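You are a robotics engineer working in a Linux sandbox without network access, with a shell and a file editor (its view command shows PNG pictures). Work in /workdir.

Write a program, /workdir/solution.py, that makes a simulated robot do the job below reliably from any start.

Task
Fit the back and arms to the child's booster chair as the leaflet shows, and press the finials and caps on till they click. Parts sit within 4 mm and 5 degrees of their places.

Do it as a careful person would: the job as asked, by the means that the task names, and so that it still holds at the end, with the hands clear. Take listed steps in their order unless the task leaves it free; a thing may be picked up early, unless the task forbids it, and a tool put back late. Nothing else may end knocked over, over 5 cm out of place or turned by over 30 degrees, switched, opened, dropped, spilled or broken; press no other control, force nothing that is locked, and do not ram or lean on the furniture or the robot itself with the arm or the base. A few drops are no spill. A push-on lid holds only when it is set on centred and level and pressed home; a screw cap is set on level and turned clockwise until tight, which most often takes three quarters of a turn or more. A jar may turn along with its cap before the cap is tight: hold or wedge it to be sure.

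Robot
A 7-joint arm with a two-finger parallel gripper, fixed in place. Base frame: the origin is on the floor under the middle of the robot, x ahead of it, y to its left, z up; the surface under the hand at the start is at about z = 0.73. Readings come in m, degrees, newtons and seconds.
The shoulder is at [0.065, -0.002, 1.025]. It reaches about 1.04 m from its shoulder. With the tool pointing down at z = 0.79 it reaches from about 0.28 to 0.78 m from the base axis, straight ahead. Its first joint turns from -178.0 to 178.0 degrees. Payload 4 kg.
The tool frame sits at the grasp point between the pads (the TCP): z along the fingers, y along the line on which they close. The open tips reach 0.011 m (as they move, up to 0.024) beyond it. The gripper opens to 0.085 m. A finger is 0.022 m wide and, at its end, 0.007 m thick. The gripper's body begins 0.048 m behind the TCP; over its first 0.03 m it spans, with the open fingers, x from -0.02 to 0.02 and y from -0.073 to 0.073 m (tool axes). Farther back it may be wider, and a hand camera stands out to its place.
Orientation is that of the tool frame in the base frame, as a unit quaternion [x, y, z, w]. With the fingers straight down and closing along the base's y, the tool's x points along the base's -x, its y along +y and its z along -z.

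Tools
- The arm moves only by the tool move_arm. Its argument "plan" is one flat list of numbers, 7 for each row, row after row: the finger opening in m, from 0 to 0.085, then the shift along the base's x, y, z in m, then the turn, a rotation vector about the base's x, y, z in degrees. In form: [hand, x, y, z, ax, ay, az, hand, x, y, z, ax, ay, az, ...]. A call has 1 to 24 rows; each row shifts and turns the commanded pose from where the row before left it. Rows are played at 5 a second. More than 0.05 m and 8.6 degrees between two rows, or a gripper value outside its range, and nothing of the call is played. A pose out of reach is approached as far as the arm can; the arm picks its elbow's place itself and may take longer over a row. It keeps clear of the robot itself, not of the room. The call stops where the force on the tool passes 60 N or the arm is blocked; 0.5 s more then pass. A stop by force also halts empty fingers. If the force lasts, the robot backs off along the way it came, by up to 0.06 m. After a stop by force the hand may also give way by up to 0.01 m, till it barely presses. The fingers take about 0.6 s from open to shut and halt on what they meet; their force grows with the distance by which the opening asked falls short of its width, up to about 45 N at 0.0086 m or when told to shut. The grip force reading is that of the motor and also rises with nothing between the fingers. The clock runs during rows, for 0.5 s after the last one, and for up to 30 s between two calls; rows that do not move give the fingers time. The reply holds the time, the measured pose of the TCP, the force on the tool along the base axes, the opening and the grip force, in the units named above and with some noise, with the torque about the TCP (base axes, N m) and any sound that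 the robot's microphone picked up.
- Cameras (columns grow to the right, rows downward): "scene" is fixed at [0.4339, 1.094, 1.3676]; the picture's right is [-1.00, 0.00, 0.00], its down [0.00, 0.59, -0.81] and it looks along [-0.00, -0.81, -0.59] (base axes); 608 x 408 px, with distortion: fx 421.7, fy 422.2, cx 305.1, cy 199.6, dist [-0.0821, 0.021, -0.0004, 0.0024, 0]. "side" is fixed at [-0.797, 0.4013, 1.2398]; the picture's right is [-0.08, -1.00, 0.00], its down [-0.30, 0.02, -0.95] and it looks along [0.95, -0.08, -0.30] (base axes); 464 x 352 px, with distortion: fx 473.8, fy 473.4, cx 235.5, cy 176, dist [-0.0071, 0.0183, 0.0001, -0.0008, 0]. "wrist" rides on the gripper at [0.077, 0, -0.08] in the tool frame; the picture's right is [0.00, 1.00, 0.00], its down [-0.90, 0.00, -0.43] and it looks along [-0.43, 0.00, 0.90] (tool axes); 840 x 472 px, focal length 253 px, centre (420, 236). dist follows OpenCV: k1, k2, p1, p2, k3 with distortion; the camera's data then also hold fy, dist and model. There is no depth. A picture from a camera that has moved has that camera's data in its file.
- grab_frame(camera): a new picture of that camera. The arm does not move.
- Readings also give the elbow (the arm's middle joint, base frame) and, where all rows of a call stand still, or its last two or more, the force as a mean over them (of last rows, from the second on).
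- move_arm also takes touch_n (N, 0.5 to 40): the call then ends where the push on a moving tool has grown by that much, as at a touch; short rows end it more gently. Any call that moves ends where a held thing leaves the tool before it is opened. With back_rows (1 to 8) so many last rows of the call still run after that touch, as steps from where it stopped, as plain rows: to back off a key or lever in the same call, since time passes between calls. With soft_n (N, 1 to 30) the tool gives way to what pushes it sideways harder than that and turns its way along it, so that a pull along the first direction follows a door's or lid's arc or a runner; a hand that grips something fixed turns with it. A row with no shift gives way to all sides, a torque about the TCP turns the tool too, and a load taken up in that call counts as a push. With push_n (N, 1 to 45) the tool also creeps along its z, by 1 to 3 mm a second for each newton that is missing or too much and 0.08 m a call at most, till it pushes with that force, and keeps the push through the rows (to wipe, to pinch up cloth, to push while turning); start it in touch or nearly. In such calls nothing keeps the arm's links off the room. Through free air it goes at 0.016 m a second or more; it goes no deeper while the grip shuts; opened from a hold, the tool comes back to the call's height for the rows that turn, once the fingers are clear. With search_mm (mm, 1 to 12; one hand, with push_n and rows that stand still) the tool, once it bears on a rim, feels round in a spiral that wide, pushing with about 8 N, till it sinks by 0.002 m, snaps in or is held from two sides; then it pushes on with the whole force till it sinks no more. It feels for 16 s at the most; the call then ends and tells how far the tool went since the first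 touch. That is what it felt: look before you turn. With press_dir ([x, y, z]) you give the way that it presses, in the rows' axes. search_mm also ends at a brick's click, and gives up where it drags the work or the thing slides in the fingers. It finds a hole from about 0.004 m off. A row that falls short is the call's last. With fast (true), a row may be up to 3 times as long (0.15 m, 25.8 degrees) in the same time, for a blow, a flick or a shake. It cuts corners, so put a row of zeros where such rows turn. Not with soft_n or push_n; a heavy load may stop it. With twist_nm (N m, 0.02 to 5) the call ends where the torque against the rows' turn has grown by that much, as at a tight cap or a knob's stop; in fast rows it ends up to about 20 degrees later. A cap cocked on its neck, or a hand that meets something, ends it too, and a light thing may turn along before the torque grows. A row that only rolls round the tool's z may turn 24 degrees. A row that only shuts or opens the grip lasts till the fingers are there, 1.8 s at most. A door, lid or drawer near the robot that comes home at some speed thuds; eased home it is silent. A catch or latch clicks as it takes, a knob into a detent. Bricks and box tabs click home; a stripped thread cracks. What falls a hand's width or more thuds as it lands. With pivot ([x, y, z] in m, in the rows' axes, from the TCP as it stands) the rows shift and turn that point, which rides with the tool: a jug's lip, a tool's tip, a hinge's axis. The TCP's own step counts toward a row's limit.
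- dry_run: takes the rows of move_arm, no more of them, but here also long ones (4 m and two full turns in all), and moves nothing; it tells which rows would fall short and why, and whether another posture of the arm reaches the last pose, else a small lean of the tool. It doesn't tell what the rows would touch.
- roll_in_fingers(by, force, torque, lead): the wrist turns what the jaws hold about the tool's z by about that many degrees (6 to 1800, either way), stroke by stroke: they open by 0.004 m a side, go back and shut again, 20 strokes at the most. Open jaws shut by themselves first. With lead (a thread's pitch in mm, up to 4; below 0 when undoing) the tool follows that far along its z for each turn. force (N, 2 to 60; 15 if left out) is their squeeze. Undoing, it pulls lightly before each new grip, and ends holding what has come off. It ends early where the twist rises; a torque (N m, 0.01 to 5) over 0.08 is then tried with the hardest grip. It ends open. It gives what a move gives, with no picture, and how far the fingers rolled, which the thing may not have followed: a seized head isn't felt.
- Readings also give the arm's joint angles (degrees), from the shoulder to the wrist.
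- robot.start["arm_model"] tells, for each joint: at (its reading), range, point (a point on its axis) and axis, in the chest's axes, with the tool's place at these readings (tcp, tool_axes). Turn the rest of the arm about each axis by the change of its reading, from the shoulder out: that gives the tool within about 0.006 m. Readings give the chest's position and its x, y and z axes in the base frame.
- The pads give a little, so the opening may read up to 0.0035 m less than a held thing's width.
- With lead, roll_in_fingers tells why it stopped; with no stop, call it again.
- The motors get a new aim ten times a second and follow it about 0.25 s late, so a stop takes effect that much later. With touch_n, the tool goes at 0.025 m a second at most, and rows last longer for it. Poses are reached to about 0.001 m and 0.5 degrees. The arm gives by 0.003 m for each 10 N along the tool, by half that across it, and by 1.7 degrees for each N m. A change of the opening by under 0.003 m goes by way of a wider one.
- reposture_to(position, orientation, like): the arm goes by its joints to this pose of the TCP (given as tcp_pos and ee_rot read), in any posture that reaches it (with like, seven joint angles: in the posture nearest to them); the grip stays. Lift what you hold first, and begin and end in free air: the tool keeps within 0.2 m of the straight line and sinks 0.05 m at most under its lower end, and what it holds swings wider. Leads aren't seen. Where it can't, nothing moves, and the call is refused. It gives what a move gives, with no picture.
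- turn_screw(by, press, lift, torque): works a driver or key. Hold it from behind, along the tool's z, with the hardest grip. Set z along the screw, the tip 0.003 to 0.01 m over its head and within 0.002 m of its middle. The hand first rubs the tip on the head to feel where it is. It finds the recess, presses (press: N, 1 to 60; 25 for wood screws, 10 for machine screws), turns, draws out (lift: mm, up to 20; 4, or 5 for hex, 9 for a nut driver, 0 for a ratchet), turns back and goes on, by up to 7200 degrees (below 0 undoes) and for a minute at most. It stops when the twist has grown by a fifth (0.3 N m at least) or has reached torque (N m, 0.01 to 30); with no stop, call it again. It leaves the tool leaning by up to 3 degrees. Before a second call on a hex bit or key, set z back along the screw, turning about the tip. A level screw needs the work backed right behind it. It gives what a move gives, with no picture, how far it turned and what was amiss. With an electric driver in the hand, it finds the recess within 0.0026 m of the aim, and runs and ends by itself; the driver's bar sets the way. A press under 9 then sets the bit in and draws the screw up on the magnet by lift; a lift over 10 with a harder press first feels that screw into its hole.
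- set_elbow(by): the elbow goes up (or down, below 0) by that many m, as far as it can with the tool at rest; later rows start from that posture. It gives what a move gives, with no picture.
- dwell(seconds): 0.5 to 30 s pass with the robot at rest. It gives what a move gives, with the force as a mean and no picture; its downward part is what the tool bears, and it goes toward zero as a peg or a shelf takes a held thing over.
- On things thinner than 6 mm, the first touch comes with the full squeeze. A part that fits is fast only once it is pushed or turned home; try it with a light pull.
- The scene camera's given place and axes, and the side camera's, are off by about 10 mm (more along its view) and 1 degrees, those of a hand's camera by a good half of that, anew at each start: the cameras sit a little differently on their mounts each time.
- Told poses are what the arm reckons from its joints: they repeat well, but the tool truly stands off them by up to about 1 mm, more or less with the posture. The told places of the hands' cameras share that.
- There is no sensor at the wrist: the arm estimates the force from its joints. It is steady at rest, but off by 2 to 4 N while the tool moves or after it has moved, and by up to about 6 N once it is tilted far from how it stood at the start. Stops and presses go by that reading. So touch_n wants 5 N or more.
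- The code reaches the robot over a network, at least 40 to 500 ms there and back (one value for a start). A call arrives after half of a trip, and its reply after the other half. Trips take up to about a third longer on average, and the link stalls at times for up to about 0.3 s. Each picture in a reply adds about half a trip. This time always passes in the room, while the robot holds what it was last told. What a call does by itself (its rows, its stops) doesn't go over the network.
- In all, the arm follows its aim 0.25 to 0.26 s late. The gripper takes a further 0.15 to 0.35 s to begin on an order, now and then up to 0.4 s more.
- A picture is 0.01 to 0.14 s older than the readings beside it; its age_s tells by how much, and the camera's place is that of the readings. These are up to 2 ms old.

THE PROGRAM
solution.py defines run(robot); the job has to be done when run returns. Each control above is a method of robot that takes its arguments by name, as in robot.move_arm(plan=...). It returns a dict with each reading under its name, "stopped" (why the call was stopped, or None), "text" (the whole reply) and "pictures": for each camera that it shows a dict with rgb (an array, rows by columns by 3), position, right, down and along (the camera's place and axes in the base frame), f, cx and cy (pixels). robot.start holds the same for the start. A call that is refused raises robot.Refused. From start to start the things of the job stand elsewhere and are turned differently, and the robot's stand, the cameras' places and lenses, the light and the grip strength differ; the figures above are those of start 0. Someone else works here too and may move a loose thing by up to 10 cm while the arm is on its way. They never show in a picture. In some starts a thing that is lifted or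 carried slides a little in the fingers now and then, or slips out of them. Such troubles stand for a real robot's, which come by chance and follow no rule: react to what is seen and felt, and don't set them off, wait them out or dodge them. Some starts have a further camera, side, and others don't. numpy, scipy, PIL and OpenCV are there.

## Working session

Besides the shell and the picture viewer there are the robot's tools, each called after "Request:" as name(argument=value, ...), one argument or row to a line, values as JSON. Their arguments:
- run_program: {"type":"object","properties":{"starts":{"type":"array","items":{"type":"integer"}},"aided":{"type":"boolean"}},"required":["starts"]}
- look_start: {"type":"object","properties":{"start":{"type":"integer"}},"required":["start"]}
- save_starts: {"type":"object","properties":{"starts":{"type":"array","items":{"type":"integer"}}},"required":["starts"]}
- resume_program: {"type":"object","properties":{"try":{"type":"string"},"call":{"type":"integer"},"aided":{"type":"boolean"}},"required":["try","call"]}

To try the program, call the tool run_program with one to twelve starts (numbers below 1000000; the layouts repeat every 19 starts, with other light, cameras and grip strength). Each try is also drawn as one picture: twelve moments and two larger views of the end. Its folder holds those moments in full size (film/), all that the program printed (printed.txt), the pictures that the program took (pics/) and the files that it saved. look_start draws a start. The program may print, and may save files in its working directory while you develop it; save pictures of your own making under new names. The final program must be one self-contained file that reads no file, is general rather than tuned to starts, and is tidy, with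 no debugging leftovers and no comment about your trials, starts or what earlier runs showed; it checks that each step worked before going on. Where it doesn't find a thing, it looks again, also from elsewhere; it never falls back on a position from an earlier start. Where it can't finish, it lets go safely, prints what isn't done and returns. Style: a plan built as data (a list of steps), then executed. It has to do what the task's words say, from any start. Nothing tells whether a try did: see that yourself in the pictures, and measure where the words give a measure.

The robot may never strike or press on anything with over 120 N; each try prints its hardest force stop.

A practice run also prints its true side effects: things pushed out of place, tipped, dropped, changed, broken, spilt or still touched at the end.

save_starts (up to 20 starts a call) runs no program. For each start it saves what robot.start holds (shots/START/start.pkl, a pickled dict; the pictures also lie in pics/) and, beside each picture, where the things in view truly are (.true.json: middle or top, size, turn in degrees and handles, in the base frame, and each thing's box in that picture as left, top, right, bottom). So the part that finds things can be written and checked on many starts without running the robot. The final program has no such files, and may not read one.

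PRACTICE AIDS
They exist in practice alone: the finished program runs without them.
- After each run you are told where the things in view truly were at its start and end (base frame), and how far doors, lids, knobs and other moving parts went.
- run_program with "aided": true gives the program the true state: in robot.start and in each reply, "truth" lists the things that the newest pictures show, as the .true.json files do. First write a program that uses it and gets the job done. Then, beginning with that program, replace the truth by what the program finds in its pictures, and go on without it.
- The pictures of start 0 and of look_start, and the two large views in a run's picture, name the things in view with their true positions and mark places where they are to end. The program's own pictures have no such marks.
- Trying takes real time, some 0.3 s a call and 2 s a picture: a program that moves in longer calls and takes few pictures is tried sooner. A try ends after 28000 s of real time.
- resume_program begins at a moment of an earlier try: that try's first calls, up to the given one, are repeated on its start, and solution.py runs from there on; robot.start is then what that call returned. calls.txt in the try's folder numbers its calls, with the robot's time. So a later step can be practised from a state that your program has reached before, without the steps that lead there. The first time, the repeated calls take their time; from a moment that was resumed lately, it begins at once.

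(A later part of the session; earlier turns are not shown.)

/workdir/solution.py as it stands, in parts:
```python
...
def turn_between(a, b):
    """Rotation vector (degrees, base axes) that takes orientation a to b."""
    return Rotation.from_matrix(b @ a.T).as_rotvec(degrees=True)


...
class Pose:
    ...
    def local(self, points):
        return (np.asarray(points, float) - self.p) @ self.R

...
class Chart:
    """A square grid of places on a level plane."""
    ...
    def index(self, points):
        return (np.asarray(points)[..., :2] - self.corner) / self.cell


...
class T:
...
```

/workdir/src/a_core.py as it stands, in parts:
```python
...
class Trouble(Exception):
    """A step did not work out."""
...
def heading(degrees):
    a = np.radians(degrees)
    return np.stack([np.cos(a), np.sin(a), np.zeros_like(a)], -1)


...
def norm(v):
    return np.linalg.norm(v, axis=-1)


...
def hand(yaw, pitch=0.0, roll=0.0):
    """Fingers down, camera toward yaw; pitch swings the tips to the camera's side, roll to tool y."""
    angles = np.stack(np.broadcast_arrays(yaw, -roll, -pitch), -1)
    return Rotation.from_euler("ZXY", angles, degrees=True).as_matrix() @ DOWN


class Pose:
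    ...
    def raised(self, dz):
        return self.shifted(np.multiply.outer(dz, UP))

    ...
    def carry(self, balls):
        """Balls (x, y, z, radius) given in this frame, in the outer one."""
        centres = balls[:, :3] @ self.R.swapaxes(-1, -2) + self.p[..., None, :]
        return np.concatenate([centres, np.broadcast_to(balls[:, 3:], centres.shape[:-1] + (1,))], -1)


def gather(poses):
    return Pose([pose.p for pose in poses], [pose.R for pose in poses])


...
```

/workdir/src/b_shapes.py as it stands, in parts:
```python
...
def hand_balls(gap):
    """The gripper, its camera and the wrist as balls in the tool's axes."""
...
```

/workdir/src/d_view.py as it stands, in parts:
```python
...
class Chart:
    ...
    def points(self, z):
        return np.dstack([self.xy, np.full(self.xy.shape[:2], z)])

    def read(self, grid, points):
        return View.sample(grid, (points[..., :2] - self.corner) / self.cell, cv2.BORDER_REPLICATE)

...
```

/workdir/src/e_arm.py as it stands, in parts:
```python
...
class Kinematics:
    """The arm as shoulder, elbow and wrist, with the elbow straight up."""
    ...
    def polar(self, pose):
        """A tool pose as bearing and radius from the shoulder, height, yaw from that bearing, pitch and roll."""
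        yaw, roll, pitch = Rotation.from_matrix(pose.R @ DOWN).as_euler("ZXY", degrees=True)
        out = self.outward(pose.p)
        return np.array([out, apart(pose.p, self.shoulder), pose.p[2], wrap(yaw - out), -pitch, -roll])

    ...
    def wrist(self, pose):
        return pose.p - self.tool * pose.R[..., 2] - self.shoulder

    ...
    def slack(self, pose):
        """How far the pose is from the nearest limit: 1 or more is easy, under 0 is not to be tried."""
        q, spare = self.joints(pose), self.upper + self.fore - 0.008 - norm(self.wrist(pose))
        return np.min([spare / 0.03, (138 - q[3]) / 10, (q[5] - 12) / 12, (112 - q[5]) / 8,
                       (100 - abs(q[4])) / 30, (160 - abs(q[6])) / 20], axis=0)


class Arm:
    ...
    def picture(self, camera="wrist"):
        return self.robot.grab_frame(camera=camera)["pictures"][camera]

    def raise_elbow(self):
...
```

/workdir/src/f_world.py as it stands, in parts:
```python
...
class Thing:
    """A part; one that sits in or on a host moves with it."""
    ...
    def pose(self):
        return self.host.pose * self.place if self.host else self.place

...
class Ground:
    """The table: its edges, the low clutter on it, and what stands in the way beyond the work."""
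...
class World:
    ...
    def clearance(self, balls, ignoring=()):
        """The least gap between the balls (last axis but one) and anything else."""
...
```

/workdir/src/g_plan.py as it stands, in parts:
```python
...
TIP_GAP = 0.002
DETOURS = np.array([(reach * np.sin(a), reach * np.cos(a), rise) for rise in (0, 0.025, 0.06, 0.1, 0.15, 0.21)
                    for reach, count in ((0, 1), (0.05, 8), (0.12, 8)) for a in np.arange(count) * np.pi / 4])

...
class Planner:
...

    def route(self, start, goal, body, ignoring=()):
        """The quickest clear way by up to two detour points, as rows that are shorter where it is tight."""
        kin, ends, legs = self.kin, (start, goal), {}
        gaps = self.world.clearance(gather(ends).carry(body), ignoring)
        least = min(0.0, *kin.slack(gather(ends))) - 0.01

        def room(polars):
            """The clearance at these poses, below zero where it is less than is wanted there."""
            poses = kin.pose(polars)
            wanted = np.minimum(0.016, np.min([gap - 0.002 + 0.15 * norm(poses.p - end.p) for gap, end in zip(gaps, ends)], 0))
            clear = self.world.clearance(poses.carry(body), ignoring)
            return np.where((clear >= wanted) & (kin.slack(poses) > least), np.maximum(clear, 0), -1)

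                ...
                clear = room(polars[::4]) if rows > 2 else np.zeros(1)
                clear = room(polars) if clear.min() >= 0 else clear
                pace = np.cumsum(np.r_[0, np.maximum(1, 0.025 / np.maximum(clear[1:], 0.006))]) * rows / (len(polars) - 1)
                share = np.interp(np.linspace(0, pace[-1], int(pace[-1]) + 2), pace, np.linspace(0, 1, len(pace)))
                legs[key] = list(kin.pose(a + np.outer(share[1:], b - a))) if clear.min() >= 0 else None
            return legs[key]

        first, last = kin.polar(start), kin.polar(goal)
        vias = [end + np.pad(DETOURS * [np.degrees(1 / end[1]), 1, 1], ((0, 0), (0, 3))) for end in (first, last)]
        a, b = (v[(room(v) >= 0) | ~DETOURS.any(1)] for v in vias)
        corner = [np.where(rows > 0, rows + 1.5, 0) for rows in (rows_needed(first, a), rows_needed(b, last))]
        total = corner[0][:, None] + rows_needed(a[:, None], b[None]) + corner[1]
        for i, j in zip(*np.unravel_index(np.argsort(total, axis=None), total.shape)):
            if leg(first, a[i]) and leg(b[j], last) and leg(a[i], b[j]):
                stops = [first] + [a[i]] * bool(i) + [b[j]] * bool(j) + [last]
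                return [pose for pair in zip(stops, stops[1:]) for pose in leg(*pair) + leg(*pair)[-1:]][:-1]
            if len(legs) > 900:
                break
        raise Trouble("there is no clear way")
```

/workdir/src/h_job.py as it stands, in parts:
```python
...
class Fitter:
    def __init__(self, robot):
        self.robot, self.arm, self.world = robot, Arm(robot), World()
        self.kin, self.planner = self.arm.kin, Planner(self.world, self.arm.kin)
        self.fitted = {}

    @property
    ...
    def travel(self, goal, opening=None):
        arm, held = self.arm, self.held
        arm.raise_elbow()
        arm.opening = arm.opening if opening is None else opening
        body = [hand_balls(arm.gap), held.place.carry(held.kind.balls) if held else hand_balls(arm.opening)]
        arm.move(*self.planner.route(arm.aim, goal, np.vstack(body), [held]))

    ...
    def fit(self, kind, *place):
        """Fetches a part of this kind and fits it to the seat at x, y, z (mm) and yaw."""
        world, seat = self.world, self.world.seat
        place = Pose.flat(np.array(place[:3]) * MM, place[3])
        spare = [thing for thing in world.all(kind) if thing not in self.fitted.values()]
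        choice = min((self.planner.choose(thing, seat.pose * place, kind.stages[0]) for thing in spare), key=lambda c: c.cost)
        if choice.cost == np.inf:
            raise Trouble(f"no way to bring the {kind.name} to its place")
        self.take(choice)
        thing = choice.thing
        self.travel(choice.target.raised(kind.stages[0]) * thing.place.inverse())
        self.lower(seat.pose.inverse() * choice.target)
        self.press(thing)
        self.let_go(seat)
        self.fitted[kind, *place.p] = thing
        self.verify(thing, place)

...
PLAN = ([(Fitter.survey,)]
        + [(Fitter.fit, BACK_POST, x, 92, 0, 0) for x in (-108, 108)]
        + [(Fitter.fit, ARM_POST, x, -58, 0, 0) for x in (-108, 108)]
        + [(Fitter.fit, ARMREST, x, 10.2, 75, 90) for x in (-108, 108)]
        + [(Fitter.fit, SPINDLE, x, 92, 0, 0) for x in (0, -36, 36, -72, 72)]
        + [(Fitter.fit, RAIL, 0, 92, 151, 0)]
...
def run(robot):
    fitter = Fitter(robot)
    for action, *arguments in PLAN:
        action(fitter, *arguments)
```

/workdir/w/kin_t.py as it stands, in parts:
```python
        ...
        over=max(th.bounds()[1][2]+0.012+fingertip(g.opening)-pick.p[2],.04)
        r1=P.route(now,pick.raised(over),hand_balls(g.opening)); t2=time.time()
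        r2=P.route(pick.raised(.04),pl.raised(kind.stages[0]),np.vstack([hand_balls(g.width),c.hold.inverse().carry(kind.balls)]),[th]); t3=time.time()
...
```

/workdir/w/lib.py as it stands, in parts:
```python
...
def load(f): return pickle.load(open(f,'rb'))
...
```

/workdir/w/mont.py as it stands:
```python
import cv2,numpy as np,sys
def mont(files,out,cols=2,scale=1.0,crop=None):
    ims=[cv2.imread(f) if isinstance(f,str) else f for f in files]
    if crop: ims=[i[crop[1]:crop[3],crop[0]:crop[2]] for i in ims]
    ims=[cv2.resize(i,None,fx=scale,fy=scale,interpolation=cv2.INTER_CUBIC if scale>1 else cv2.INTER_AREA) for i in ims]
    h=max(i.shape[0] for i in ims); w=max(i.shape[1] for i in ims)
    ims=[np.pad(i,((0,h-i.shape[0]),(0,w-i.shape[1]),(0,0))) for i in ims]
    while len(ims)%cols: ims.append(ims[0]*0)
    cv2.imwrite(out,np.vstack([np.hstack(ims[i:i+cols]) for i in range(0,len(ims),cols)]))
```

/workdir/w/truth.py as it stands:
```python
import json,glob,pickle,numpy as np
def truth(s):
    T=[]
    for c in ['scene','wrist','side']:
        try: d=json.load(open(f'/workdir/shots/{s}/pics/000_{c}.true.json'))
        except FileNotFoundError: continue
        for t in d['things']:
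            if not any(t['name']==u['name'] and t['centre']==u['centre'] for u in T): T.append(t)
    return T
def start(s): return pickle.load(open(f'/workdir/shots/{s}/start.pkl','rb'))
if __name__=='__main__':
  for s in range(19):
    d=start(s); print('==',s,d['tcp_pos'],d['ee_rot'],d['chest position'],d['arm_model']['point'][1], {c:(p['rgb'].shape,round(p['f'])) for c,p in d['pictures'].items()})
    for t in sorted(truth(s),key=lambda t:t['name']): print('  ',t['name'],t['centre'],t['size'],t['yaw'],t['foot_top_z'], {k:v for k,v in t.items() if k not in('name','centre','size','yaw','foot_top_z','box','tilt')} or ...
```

```bash
cd /workdir
python3 - <<'E'
p='src/g_plan.py'; s=open(p).read()
s=s.replace('''for rise in (0, 0.025, 0.06, 0.1, 0.15, 0.21)
                    for reach, count in ((0, 1), (0.05, 8), (0.12, 8)) for''','''for rise in (0, 0.025, 0.06, 0.1, 0.15, 0.2, 0.26)
                    for reach, count in ((0, 1), (0.05, 8), (0.12, 8), (0.22, 8)) for''')
s=s.replace('''        vias = [end + np.pad(DETOURS * [np.degrees(1 / end[1]), 1, 1], ((0, 0), (0, 3))) for end in (first, last)]
        a, b = (v[(room(v) >= 0) | ~DETOURS.any(1)] for v in vias)
''','''        a, b = (np.vstack([end, vias[room(vias) >= 0]]) for end in (first, last) for vias in [self.detours(end)])
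''')
s=s.replace('''    def route(self''','''    def detours(self, end):
        """Points round one end of a way, with the hand leaning outward where it has to for reach."""
        vias = end + np.pad(DETOURS[1:] * [np.degrees(1 / end[1]), 1, 1], ((0, 0), (0, 3)))
        for _ in range(4):
            far = norm(self.kin.wrist(self.kin.pose(vias))) > self.kin.upper + self.kin.fore - 0.015
            vias[far, 4:] += 7 * heading(end[3])[:2]
        return vias

    def route(self''')
open(p,'w').write(s)
E
cd w; python3 -c "
from lib import *
print(hand(90,0,10)[:,2],hand(0,10,0)[:,2])"; python3 kin_t.py 9 14 | tail -22
```

```text
[ 0.17364818 -0.         -0.98480775] [ 0.17364818  0.         -0.98480775]
back post  0.0 [ 25.34   0.63   0.91 -25.61  -0.    -0.  ] [57.8   0.64  0.93  4.03 -0.   -0.  ] 19 12 zmax 0.98 t 0.1 0.1 0.1
back post  0.0 [29.58  0.61  0.91  0.15 -0.   -0.  ] [38.19  0.63  0.93 -6.36 -0.   -0.  ] 10 5 zmax 0.97 t 0.1 0.1 0.1
arm post   0.0 [16.73  0.44  0.86 -2.   -0.   -0.  ] [61.14  0.49  0.88  0.69 -0.   -0.  ] 11 14 zmax 0.98 t 0.1 0.4 0.6
arm post   0.0 [22.48  0.42  0.86  7.25 -0.   -0.  ] [35.52  0.48  0.88 -3.69 -0.   -0.  ] 9 5 zmax 0.92 t 0.1 0.1 0.1
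armrest    0.9 [ 75.27   0.6    0.76 -31.89  10.     0.  ] [ 60.2    0.52   0.88 -13.37  10.    -0.  ] 13 9 zmax 1.02 t 0.1 0.3 0.2
armrest    2.8 [ 64.53   0.67   0.76 -27.98  10.     7.  ] [36.28  0.52  0.88 10.55 10.   -0.  ] 8 15 zmax 1.06 t 0.1 0.1 0.7
spindle    0.0 [19.49  0.49  0.91 -4.76 -0.   -0.  ] [48.03  0.62  0.93 -1.2  -0.   -0.  ] 7 12 zmax 1.12 t 0.4 0.1 0.6Traceback (most recent call last):
  File "/workdir/w/kin_t.py", line 24, in <module>
    r2=P.route(pick.raised(.04),pl.raised(kind.stages[0]),np.vstack([hand_balls(g.width),c.hold.inverse().carry(kind.balls)]),[th]); t3=time.time()
  File "/workdir/src/g_plan.py", line 107, in route
    raise Trouble("there is no clear way")
lib.Trouble: there is no clear way
```

```bash
cd /workdir
python3 - <<'E'
p='src/g_plan.py'; s=open(p).read()
a=s.index('    def detours(self')
s=s[:a].rstrip()+'''


class Route:
    """The quickest clear way for the hand (body, as balls) from start to goal, by up to two detour points.

    Its legs are straight in polar poses; rows are shorter where it is tight."""

    def __init__(self, world, kin, start, goal, body, ignoring=()):
        self.world, self.kin, self.body, self.ignoring = world, kin, body, ignoring
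        self.ends = gather([start, goal])
        self.gaps, self.least = world.clearance(self.ends.carry(body), ignoring), min(0.0, *kin.slack(self.ends)) - 0.01
        first, last = kin.polar(start), kin.polar(goal)
        for stops in self.ways(first, last):
            legs = [self.leg(a, b) for a, b in zip(stops, stops[1:])]
            if all(legs):
                self.rows = [pose for leg in legs for pose in leg + leg[-1:]][:-1]
                return
        raise Trouble("there is no clear way")

    def ways(self, first, last):
        """The stops of ways that look clear at a few places, the quickest first."""
        yield [first, last]
        a, b = self.detours(first), self.detours(last)
        out, home = (self.length(end, vias) + 1.5 * (np.arange(len(vias)) > 0) for end, vias in ((first, a), (last, b)))
        order = np.argsort(out[:, None] + self.length(a[:, None], b[None]) + home, axis=None)
        for batch in range(0, min(len(order), 6000), 150):
            pairs = np.column_stack(np.unravel_index(order[batch:batch + 150], (len(a), len(b))))
            for i, j in pairs[self.looks_clear(a[pairs[:, 0]], b[pairs[:, 1]])]:
                yield [first] + [a[i]] * bool(i) + [b[j]] * bool(j) + [last]

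    def detours(self, end):
        """One end of the way and the points round it; the hand leans outward where it has to for reach."""
        kin, vias = self.kin, end + np.pad(DETOURS * [np.degrees(1 / end[1]), 1, 1], ((0, 0), (0, 3)))
        for _ in range(4):
            vias[norm(kin.wrist(kin.pose(vias))) > kin.upper + kin.fore - 0.015, 4:] += 7 * heading(end[3])[:2]
        return np.vstack([end, vias[self.looks_clear(np.tile(end, (len(vias), 1)), vias)]])

    def looks_clear(self, a, b):
        left = np.arange(len(a))
        for share in (0.5, 0.2, 0.8, 1.0, 0.35, 0.65, 0.1, 0.9):
            if len(left):
                left = left[self.room(a[left] + share * (b[left] - a[left])) >= 0]
        return left

    def room(self, polars):
        """The clearance at these poses; below zero where it is less than is wanted there."""
        poses = self.kin.pose(polars)
        wanted = np.minimum(0.016, (self.gaps - 0.002 + 0.15 * norm(poses.p[:, None] - self.ends.p)).min(1))
        clear = self.world.clearance(poses.carry(self.body), self.ignoring)
        return np.where((clear >= wanted) & (self.kin.slack(poses) > self.least), np.maximum(clear, 0), -1)

    @staticmethod
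    def length(a, b):
        """How many rows a leg takes at full speed."""
        d, radius = b - a, (a[..., 1] + b[..., 1]) / 2
        shift = np.hypot(np.radians(d[..., 0]) * radius, norm(d[..., 1:3]))
        return np.maximum(shift / 0.046, np.hypot(d[..., 0] + d[..., 3], norm(d[..., 4:])) / 8.0)

    def leg(self, a, b):
        rows = self.length(a, b)
        shares = np.linspace(0, 1, int(5 * rows) + 2)
        clear = self.room(a + np.outer(shares, b - a))
        if clear.min() < 0:
            return None
        pace = np.cumsum(np.r_[0, np.maximum(1, 0.025 / np.maximum(clear[1:], 0.006))]) * shares[1] * rows
        shares = np.interp(np.linspace(0, pace[-1], int(pace[-1]) + 2)[1:], pace, shares)
        return list(self.kin.pose(a + np.outer(shares, b - a)))


'''
s=s.replace("for a in np.arange(count) * np.pi / 4])","for a in np.arange(count) * np.pi / 4])[1:]")
open(p,'w').write(s)
p='src/h_job.py'; s=open(p).read()
s=s.replace("*self.planner.route(arm.aim, goal, np.vstack(body), [held]))","*Route(self.world, self.kin, arm.aim, goal, np.vstack(body), [held]).rows)")
open(p,'w').write(s)
p='w/kin_t.py'; s=open(p).read()
s=s.replace("r1=P.route(now,pick.raised(over),hand_balls(g.opening))","r1=Route(W,K,now,pick.raised(over),hand_balls(g.opening)).rows").replace("r2=P.route(","r2=Route(W,K,").replace("[th]); t3","[th]).rows; t3")
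open(p,'w').write(s)
E
cd w; python3 kin_t.py 9 14 | tail -32
```

```text
back post  0.0 [ 25.34   0.63   0.91 -25.61  -0.    -0.  ] [57.8   0.64  0.93  4.03 -0.   -0.  ] 19 12 zmax 0.98 t 0.1 0.3 0.3
back post  0.0 [29.58  0.61  0.91  0.15 -0.   -0.  ] [38.19  0.63  0.93 -6.36 -0.   -0.  ] 10 5 zmax 0.97 t 0.1 0.3 0.4
arm post   0.0 [16.73  0.44  0.86 -2.   -0.   -0.  ] [61.14  0.49  0.88  0.69 -0.   -0.  ] 11 14 zmax 0.98 t 0.1 0.3 0.3
arm post   0.0 [22.48  0.42  0.86  7.25 -0.   -0.  ] [35.52  0.48  0.88 -3.69 -0.   -0.  ] 9 5 zmax 0.92 t 0.1 0.3 0.3
armrest    0.9 [ 75.27   0.6    0.76 -31.89  10.     0.  ] [ 60.2    0.52   0.88 -13.37  10.    -0.  ] 13 9 zmax 1.02 t 0.1 0.3 0.5
armrest    2.8 [ 64.53   0.67   0.76 -27.98  10.     7.  ] [36.28  0.52  0.88 10.55 10.   -0.  ] 8 15 zmax 1.06 t 0.1 0.3 0.3
spindle    0.0 [19.49  0.49  0.91 -4.76 -0.   -0.  ] [48.03  0.62  0.93 -1.2  -0.   -0.  ] 7 12 zmax 1.12 t 0.4 0.3 0.3
spindle    0.2 [21.78  0.53  0.91 -7.05 -0.   -0.  ] [51.32  0.63  0.93 55.51 -0.   -0.  ] 9 22 zmax 1.15 t 0.3 0.3 0.5
spindle    0.2 [26.68  0.52  0.91  3.05 -0.   -0.  ] [ 44.73   0.63   0.93 -57.9   -0.    -0.  ] 13 13 zmax 1.17 t 0.2 0.3 0.3
spindle    0.4 [23.7   0.58  0.91 -8.97 -0.   -0.  ] [ 54.59   0.63   0.93 -82.76  -0.    -0.  ] 8 15 zmax 1.03 t 0.1 0.3 0.3
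spindle    0.4 [28.25  0.56  0.91  1.47 -0.   -0.  ] [41.44  0.63  0.93 80.39 -0.   -0.  ] 11 21 zmax 1.03 t 0.1 0.3 0.4
crest rail 4.1 [18.83  0.69  0.77 22.16 -0.   14.  ] [48.03  0.62  0.96 88.8  -0.   -0.  ] 14 16 zmax 1.08 t 0.0 0.2 0.3
finial     0.1 [82.34  0.46  0.76 -7.34 -0.   -0.  ] [57.8   0.64  0.99  4.03 -0.   -0.  ] 12 11 zmax 1.02 t 0.1 0.3 0.3Traceback (most recent call last):
  File "/workdir/w/kin_t.py", line 23, in <module>
    r1=Route(W,K,now,pick.raised(over),hand_balls(g.opening)).rows; t2=time.time()
       ~~~~~^^^^^^^^^^^^^^^^^^^^^^^^^^^^^^^^^^^^^^^^^^^^^^^^^
  File "/workdir/src/g_plan.py", line 75, in __init__
    raise Trouble("there is no clear way")
lib.Trouble: there is no clear way
```

```bash
cd /workdir/w; sed -i 's/        r1=Route(W,K,now,pick.raised(over),hand_balls(g.opening)).rows; t2/        try: r1=Route(W,K,now,pick.raised(over),hand_balls(g.opening)).rows\n        except Trouble: r1=[]; print("NOWAY",K.polar(now).round(2),K.polar(pick).round(2),K.slack(now),K.slack(pick.raised(over)),W.clearance(gather([now,pick.raised(over)]).carry(hand_balls(g.opening))))\n        t2/' kin_t.py; python3 kin_t.py 9 14 | tail -21
```

```text
finial     0.1 [82.34  0.46  0.76 -7.34 -0.   -0.  ] [57.8   0.64  0.99  4.03 -0.   -0.  ] 12 11 zmax 1.02 t 0.1 0.3 0.3
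NOWAY [57.8   0.64  1.02  4.03 -0.   -0.  ] [ 40.83   0.71   0.76 -40.83  -0.    -0.  ] 0.7168970231137421 0.4796512906181216 [0.02564527 0.01291414]
finial     1.1 [ 40.83   0.71   0.76 -40.83  -0.    -0.  ] [38.19  0.63  0.99 -6.36 -0.   -0.  ] 0 17 zmax 1.06 t 0.1 0.2 0.2
cap        0.0 [72.77  0.51  0.76  2.23 -0.   -0.  ] [61.14  0.49  0.89  0.69 -0.   -0.  ] 15 6 zmax 0.92 t 0.1 0.3 0.3
cap        0.3 [ 54.38   0.35   0.76   5.62 -10.    -0.  ] [ 35.5    0.49   0.89  -3.67 -10.     0.  ] 7 8 zmax 0.92 t 0.1 0.3 0.3
back post  0.3 [ 31.33   0.7    0.91 -25.21  10.    -0.  ] [59.01  0.63  0.93  1.87 10.   -0.  ] 18 10 zmax 1.00 t 0.1 0.3 0.4
back post  0.3 [27.39  0.71  0.91 -6.28 10.   -0.  ] [39.26  0.62  0.93  6.62 10.   -0.  ] 11 6 zmax 0.98 t 0.0 0.3 0.3
arm post   0.0 [23.97  0.51  0.86 -2.85 -0.   -0.  ] [63.01  0.49  0.88 -2.12 -0.   -0.  ] 8 13 zmax 0.94 t 0.1 0.3 0.3
arm post   0.0 [29.31  0.5   0.86  6.81 -0.   -0.  ] [37.2   0.47  0.88 -6.32 -0.   -0.  ] 9 4 zmax 0.92 t 0.1 0.3 0.4
armrest    4.3 [ 68.96   0.65   0.75 154.99  -0.    -0.  ] [ 62.4    0.51   0.88 -16.52  -0.    -0.  ] 28 25 zmax 1.01 t 0.1 0.3 0.5
armrest    12.0 [  63.64    0.77    0.76 -106.14  -10.     -7.  ] [ 37.58   0.5    0.88   8.31 -10.    -0.  ] 16 17 zmax 1.17 t 0.0 0.2 0.3
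spindle    0.0 [25.04  0.56  0.91 -3.92 -0.   -0.  ] [49.25  0.62  0.93 -3.37 -0.   -0.  ] 6 11 zmax 1.10 t 0.3 0.3 0.2
spindle    0.2 [ 25.95   0.61   0.91 -19.83  -0.    -0.  ] [52.56  0.62  0.93 53.32 -0.   -0.  ] 9 21 zmax 1.10 t 0.2 0.3 0.4
spindle    0.2 [30.44  0.6   0.91  5.68 -0.   -0.  ] [45.92  0.62  0.93 59.96 -0.   -0.  ] 14 14 zmax 0.97 t 0.2 0.3 0.2
spindle    0.5 [ 30.87   0.65   0.91 -24.75  -0.    -0.  ] [ 55.82   0.63   0.93 -84.94  -0.    -0.  ] 17 11 zmax 0.99 t 0.1 0.3 0.3
spindle    0.4 [26.71  0.66  0.91 -5.59 -0.   -0.  ] [42.59  0.62  0.93 78.29 -0.   -0.  ] 12 18 zmax 1.03 t 0.1 0.3 0.3
crest rail 1.1 [16.53  0.6   0.77 29.92 -0.   -0.  ] [49.25  0.62  0.96 86.63 -0.   -0.  ] 14 16 zmax 1.02 t 0.1 0.2 0.3
finial     0.1 [81.02  0.44  0.76 -6.02 -0.   -0.  ] [59.02  0.64  0.99  1.86 -0.   -0.  ] 12 10 zmax 1.02 t 0.1 0.3 0.3
finial     0.0 [23.66  0.39  0.76  6.34 -0.   -0.  ] [39.28  0.62  0.99  6.6  -0.   -0.  ] 14 10 zmax 1.02 t 0.1 0.3 0.3
cap        0.0 [ 9.92  0.43  0.76  5.08 -0.   -0.  ] [63.01  0.49  0.89 -2.12 -0.   -0.  ] 11 14 zmax 0.94 t 0.1 0.3 0.3
cap        0.1 [ 58.24   0.38   0.76 -13.24  -0.    -0.  ] [37.2   0.47  0.89 -6.32 -0.   -0.  ] 7 7 zmax 0.92 t 0.1 0.3 0.3
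```

```bash
cd /workdir; ls runs/011_start9 runs/011_start9/pics | head -30; cat runs/011_start9/pics/*wrist.json | head -c 700; echo; df -h . | tail -1; du -sh runs; cat runs/011_start9/calls.txt | head -12
python3 - <<'E'
p='src/g_plan.py'; s=open(p).read()
s=s.replace('''        for stops in self.ways(first, last):
            legs = [self.leg(a, b) for a, b in zip(stops, stops[1:])]
            if all(legs):
                self.rows = [pose for leg in legs for pose in leg + leg[-1:]][:-1]
                return
''','''        for self.margin in (0.016, 0.007):
            for stops in self.ways(first, last):
                legs = [self.leg(a, b) for a, b in zip(stops, stops[1:])]
                if all(legs):
                    self.rows = [pose for leg in legs for pose in leg + leg[-1:]][:-1]
                    return
''').replace("np.minimum(0.016, (self.gaps","np.minimum(self.margin, (self.gaps")
open(p,'w').write(s)
E
cd w;  python3 kin_t.py 9 | tail -4
```

```text
runs/011_start9:
calls.txt
film
film.png
log.pkl
pics
printed.txt
solution.py

runs/011_start9/pics:
000_scene.json
000_scene.png
000_side.json
000_side.png
000_wrist.json
000_wrist.png
013_wrist.json
013_wrist.png
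017_wrist.json
017_wrist.png
025_wrist.json
025_wrist.png
118_wrist.json
118_wrist.png
121_wrist.json
121_wrist.png
125_wrist.json
125_wrist.png
132_wrist.json
132_wrist.png
{"position": [0.3577, 0.1491, 1.1345], "right": [0.0004, 1.0, 0.0005], "down": [0.9029, -0.0005, 0.4298], "along": [0.4298, 0.0003, -0.9029], "f": 253.4, "cx": 420.0, "cy": 236.0, "age_s": 0.023}{"position": [0.54, 0.3576, 0.9901], "right": [0.7179, 0.6961, -0.0032], "down": [0.63, -0.6479, 0.4282], "along": [0.2961, -0.3094, -0.9037], "f": 253.4, "cx": 420.0, "cy": 236.0, "age_s": 0.048}{"position": [0.5407, 0.3576, 1.0199], "right": [0.7176, 0.6964, -0.003], "down": [0.6303, -0.6476, 0.4282], "along": [0.2962, -0.3093, -0.9037], "f": 253.4, "cx": 420.0, "cy": 236.0, "age_s": 0.032}{"position": [0.6082, 0.4463, 1.0372], "right": [0.7367, -0.6763, -0.0045], "down": [-0.6093, -0.6666, 0.4293]
/dev/vda        252G  1.9G   80G   3% /
418M	runs
1 1.0 s move_arm
2 3.5 s set_elbow
3 5.4 s move_arm
4 14.1 s reposture_to
5 17.1 s move_arm
6 19.2 s move_arm
7 20.2 s move_arm
8 21.3 s move_arm
9 22.3 s move_arm
10 22.4 s grab_frame
11 24.4 s move_arm
12 26.4 s move_arm
finial     0.1 [82.34  0.46  0.76 -7.34 -0.   -0.  ] [57.8   0.64  0.99  4.03 -0.   -0.  ] 12 11 zmax 1.02 t 0.1 0.3 0.3
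finial     1.1 [ 40.83   0.71   0.76 -40.83  -0.    -0.  ] [38.19  0.63  0.99 -6.36 -0.   -0.  ] 20 17 zmax 1.06 t 0.1 0.4 0.2
cap        0.0 [72.77  0.51  0.76  2.23 -0.   -0.  ] [61.14  0.49  0.89  0.69 -0.   -0.  ] 15 6 zmax 0.92 t 0.1 0.3 0.3
cap        0.3 [ 54.38   0.35   0.76   5.62 -10.    -0.  ] [ 35.5    0.49   0.89  -3.67 -10.     0.  ] 7 8 zmax 0.92 t 0.1 0.3 0.3
```

```bash
cd /workdir
python3 - <<'E'
p='src/e_arm.py'; s=open(p).read()
s=s.replace('''        return self.robot.grab_frame(camera=camera)["pictures"][camera]
''','''        reply = self.robot.grab_frame(camera=camera)
        self.reply = {**self.reply, **reply}
        return reply["pictures"][camera]
''')
open(p,'w').write(s)
E
cat > w/tail.py <<'E'


# ======================= DEV TAIL (not part of the final program) =======================
import pickle, time as _time, traceback, os
np.set_printoptions(suppress=True, linewidth=200)
KINDS = {k.name: k for k in list(globals().values()) if isinstance(k, Kind)}
class Dev:
    calls = 0; pics = []; states = []; f = None; job = None; t = 0.0
def dlog(*a):
    print(f"[{Dev.calls:3d} {Dev.t:5.1f}]", *a, file=Dev.f, flush=True)
def mm(v): return np.round(np.asarray(v) * 1000, 1)
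def dpose(a, b):
    """b relative to a, in a's axes: mm and degrees"""
    return np.r_[mm(a.local(b.p)), np.round(turn_between(a.R, b.R) @ a.R, 1)]
def snapshot(job):
    w = job.world; T = w.things
    host = lambda t: None if t.host is None else 'arm' if t.host is job.arm else T.index(t.host)
    d = dict(kin=job.kin.__dict__, mount=w.mount, aim=(job.arm.aim.p, job.arm.aim.R), opening=job.arm.opening, call=Dev.calls,
             tool=(job.arm.pose.p, job.arm.pose.R), gap=job.arm.gap,
             things=[(t.kind.name, t.place.p, t.place.R, host(t), {k: v for k, v in t.__dict__.items() if isinstance(v, (bool, int, float, str))}) for t in T])
    return d
def restore(job, d, ground):
    w = job.world; w.mount = d['mount']; w.things[:] = [Thing(KINDS[n], Pose(p, R)) for n, p, R, h, x in d['things']]
    for t, (n, p, R, h, x) in zip(w.things, d['things']):
        t.host = None if h is None else job.arm if h == 'arm' else w.things[h]; t.__dict__.update(x)
    w.seat = next(iter(w.all(SEAT)), None); w.rack = next(iter(w.all(RACK)), None)
    w.pegs = [t for t in w.things if t.kind in (BACK_POST, ARM_POST, SPINDLE)]
    if ground:
        G = w.ground = Ground.__new__(Ground); G.wall, G.edge, G.clutter, c = ground; G.chart = Chart([], c + 0.7, 0.7, 0.004)
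    job.arm.aim = Pose(*d['aim']); job.arm.opening = d['opening']
def dump():
    G = Dev.job.world.ground
    pickle.dump(dict(pics=Dev.pics, states=Dev.states, ground=G and (G.wall, G.edge, G.clutter, G.chart.corner)), open('dev.pkl', 'wb'))
class Spy:
    def __init__(s, robot): s.r = robot; s.start = robot.start; s.Refused = robot.Refused
    def __getattr__(s, name):
        def call(**k):
            Dev.calls += 1
            r = getattr(s.r, name)(**k); Dev.t = r.get('time', Dev.t)
            if name == 'grab_frame':
                Dev.pics.append(dict(cam={a: b for a, b in r['pictures'][k['camera']].items() if a != 'rgb'}, camera=k['camera'], state=snapshot(Dev.job),
                                     png=cv2.imencode('.png', np.asarray(r['pictures'][k['camera']]['rgb']))[1], truth=r.get('truth'),
                                     tool=(r.get('tcp_pos'), r.get('ee_rot'), r.get('finger_gap'))))
                dlog('PIC', len(Dev.pics) - 1, k['camera'])
            else:
                ex = [l[:140] for l in r['text'].splitlines() if not l.startswith(('time', 'tcp', 'ee_', 'force', 'wrist_t', 'finger', 'joint', 'elbow', 'chest', 'mean'))]
                o = {a: b for a, b in k.items() if a not in ('plan', 'position', 'orientation', 'like')}
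                P = Pose(r['tcp_pos'], Rotation.from_quat(r['ee_rot']).as_matrix())
                dlog(' ', name[:4], len(k.get('plan', [])) // 7, o or '', np.round(Dev.job.kin.polar(P), 4)[1:3], np.round(Dev.job.kin.polar(P)[[0, 3, 4, 5]]), 'F', r['force'], 'T', r['wrist_torque'], 'gap', mm(r['finger_gap']), *ex)
            return r
        return call
_Fit = Fit.__init__
def _fit(self, kind, guess, views, *a, **k):
    _Fit(self, kind, guess, views, *a, **k)
    if Dev.f and len(views) == 1 and Dev.job.world.ground and not Dev.quiet:
        dlog('    fit', kind.name, 'held' if k.get('frame') else '', f"sup {self.support:.2f} n {self.count}", dpose(guess, self.pose), f"lean {self.pose.lean:.1f}")
Fit.__init__ = _fit; Dev.quiet = False
def _hush(cls, name):
    f = getattr(cls, name)
    def g(*a, **k):
        was, Dev.quiet = Dev.quiet, True
        try: r = f(*a, **k)
        finally: Dev.quiet = was
        if not was: dlog('   ', name, r if not isinstance(r, Pose) else np.round(r.p, 3))
        return r
    setattr(cls, name, g)
for _n in ('fit_rack', 'find_loose', 'find_rack', 'find_seat'): _hush(World, _n)
def _trace(name):
    f = getattr(Fitter, name)
    def g(self, *a, **k):
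        show = lambda x: x.name if isinstance(x, Kind) else x.kind.name if isinstance(x, Thing) else f"cost {x.cost:.1f} {x.thing.kind.name}" if isinstance(x, Choice) else '' if isinstance(x, (Pose, View)) else x
        Dev.states.append(dict(name=name, step=Dev.step, **snapshot(self)))
        dlog('==', name, f"(state {len(Dev.states) - 1})", *map(show, a))
        try: return f(self, *a, **k)
        except Trouble as e: dlog('!! ', name, e); raise
    setattr(Fitter, name, g)
for _n in ('survey', 'fit', 'take', 'lower', 'press', 'let_go', 'verify', 'pull', 'put_aside', 'search', 'recover', 'inspect', 'prepare'):
    if hasattr(Fitter, _n): _trace(_n)
def begin(robot, resume=None):
    Dev.f = open('dev.txt', 'w'); Dev.step = 0
    if resume:
        D = pickle.load(open(f'/workdir/runs/{resume[0]}/dev.pkl', 'rb')); d = D['states'][resume[1]]
        Kinematics.__init__ = lambda s, st: s.__dict__.update(d['kin']); Dev.calls = d['call']; Dev.step = d['step']
    Dev.job = job = Fitter(Spy(robot))
    if resume: restore(job, d, D['ground'])
    return job
def dev_run(robot, resume=None, last=99):
    job = begin(robot, resume)
    try:
        for Dev.step in range(Dev.step, min(len(PLAN), last + 1)):
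            PLAN[Dev.step][0].__get__(job) and getattr(job, PLAN[Dev.step][0].__name__)(*PLAN[Dev.step][1:])
        print('finished', Dev.t)
    except Exception as e:
        dlog(traceback.format_exc()); print('failed at step', Dev.step, Dev.t, repr(e))
    finally: dump()
E
cat > w/build.sh <<'E'
#!/bin/bash
# usage: build.sh 'python for run(robot) body'
cd /workdir; cat src/*.py w/tail.py > solution.py
if [ -f "$1" ]; then cat "$1" >> solution.py; else printf 'def run(robot):\n    %s\n' "${1:-dev_run(robot)}" >> solution.py; fi
python3 -c "import runpy; runpy.run_path('solution.py')" && wc -l src/*.py | tail -1
E
chmod +x w/build.sh
python3 - <<'E'
p='src/h_job.py'; s=open(p).read()
s=s.replace("        self.fitted = {}\n","").replace("if thing not in self.fitted.values()]","if thing.host is not seat]").replace("        self.fitted[kind, *place.p] = thing\n","")
open(p,'w').write(s)
E
w/build.sh 'dev_run(robot,last=6)'
```

```text
 1167 total
```

Request:
run_program(
  starts=[9,14],
)

```text
start 9: the program ran to its end; ended at 194 s after 106 calls; force stops 0; side effects: none; picture: runs/015_start9/film.png
truly, at the start (base frame, m): booster chair seat middle [0.415, 0.397, 0.759], turned -43.0 degrees; chair back post middle [0.627, 0.268, 0.844], turned -45.0 degrees; chair back post middle [0.594, 0.302, 0.844], turned -45.0 degrees; chair arm post middle [0.485, 0.127, 0.795], turned -45.0 degrees; chair arm post middle [0.451, 0.162, 0.795], turned -45.0 degrees; chair spindle middle [0.592, 0.233, 0.826], turned -45.0 degrees; chair spindle middle [0.558, 0.267, 0.826], turned -45.0 degrees; chair spindle middle [0.556, 0.198, 0.826], turned -45.0 degrees; chair spindle middle [0.522, 0.232, 0.826], turned -45.0 degrees; chair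 spindle middle [0.521, 0.162, 0.826], turned -45.0 degrees; chair armrest middle [0.376, 0.621, 0.736], turned -54.0 degrees; chair armrest middle [0.238, 0.607, 0.736], turned -47.0 degrees; red crest rail middle [0.712, 0.219, 0.747], turned 41.0 degrees; red chair finial middle [0.122, 0.454, 0.741], turned 143.0 degrees; red chair finial middle [0.596, 0.463, 0.741], turned -124.0 degrees; dark armrest cap middle [0.211, 0.485, 0.738], turned 87.0 degrees
truly, at the end (base frame, m): booster chair seat middle [0.415, 0.397, 0.759], turned -43.0 degrees; chair back post middle [0.4, 0.538, 0.864], turned 7.0 degrees; chair back post middle [0.557, 0.39, 0.864], turned -44.0 degrees; chair arm post middle [0.297, 0.429, 0.815], turned 2.0 degrees; chair arm post middle [0.454, 0.281, 0.815], turned -44.0 degrees; chair spindle middle [0.592, 0.233, 0.826], turned -45.0 degrees; chair spindle middle [0.558, 0.267, 0.826], turned -45.0 degrees; chair spindle middle [0.556, 0.198, 0.826], turned -45.0 degrees; chair spindle middle [0.522, 0.232, 0.826], turned -45.0 degrees; chair spindle middle [0.521, 0.162, 0.826], turned -45.0 degrees; chair armrest middle [0.501, 0.331, 0.857], turned -43.0 degrees; chair armrest middle [0.344, 0.479, 0.857], turned -43.0 degrees; red crest rail middle [0.712, 0.219, 0.747], turned 41.0 degrees; red chair finial middle [0.122, 0.454, 0.741], turned 143.0 degrees; red chair finial middle [0.596, 0.463, 0.741], turned -124.0 degrees; dark armrest cap middle [0.211, 0.485, 0.738], turned 87.0 degrees
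finished 193.6

start 14: the program ran to its end; ended at 68 s after 29 calls; force stops 0; side effects: none; picture: runs/015_start14/film.png
truly, at the start (base frame, m): booster chair seat middle [0.401, 0.404, 0.759], turned -44.0 degrees; chair back post middle [0.69, 0.325, 0.844], turned -54.0 degrees; chair back post middle [0.662, 0.364, 0.844], turned -54.0 degrees; chair arm post middle [0.528, 0.208, 0.795], turned -54.0 degrees; chair arm post middle [0.5, 0.247, 0.795], turned -54.0 degrees; chair spindle middle [0.65, 0.296, 0.826], turned -54.0 degrees; chair spindle middle [0.622, 0.335, 0.826], turned -54.0 degrees; chair spindle middle [0.609, 0.267, 0.826], turned -54.0 degrees; chair spindle middle [0.581, 0.306, 0.826], turned -54.0 degrees; chair spindle middle [0.569, 0.237, 0.826], turned -54.0 degrees; chair armrest middle [0.259, 0.576, 0.736], turned 134.0 degrees; chair armrest middle [0.438, 0.659, 0.736], turned -133.0 degrees; red crest rail middle [0.637, 0.171, 0.747], turned -134.0 degrees; red chair finial middle [0.42, 0.158, 0.741], turned 175.0 degrees; red chair finial middle [0.131, 0.439, 0.741], turned 173.0 degrees; dark armrest cap middle [0.485, 0.075, 0.738], turned -179.0 degrees
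truly, at the end (base frame, m): booster chair seat middle [0.401, 0.404, 0.759], turned -44.0 degrees; chair back post middle [0.69, 0.325, 0.844], turned -54.0 degrees; chair back post middle [0.388, 0.545, 0.864], turned 1.0 degrees; chair arm post middle [0.528, 0.208, 0.795], turned -54.0 degrees; chair arm post middle [0.5, 0.247, 0.795], turned -54.0 degrees; chair spindle middle [0.65, 0.296, 0.826], turned -54.0 degrees; chair spindle middle [0.622, 0.335, 0.826], turned -54.0 degrees; chair spindle middle [0.609, 0.267, 0.826], turned -54.0 degrees; chair spindle middle [0.581, 0.306, 0.826], turned -54.0 degrees; chair spindle middle [0.569, 0.237, 0.826], turned -54.0 degrees; chair armrest middle [0.259, 0.576, 0.736], turned 134.0 degrees; chair armrest middle [0.438, 0.659, 0.736], turned -133.0 degrees; red crest rail middle [0.637, 0.171, 0.747], turned -134.0 degrees; red chair finial middle [0.42, 0.158, 0.741], turned 175.0 degrees; red chair finial middle [0.131, 0.439, 0.741], turned 173.0 degrees; dark armrest cap middle [0.485, 0.075, 0.738], turned -179.0 degrees
failed at step 2 67.2 Trouble('the back post is not where it was')
```

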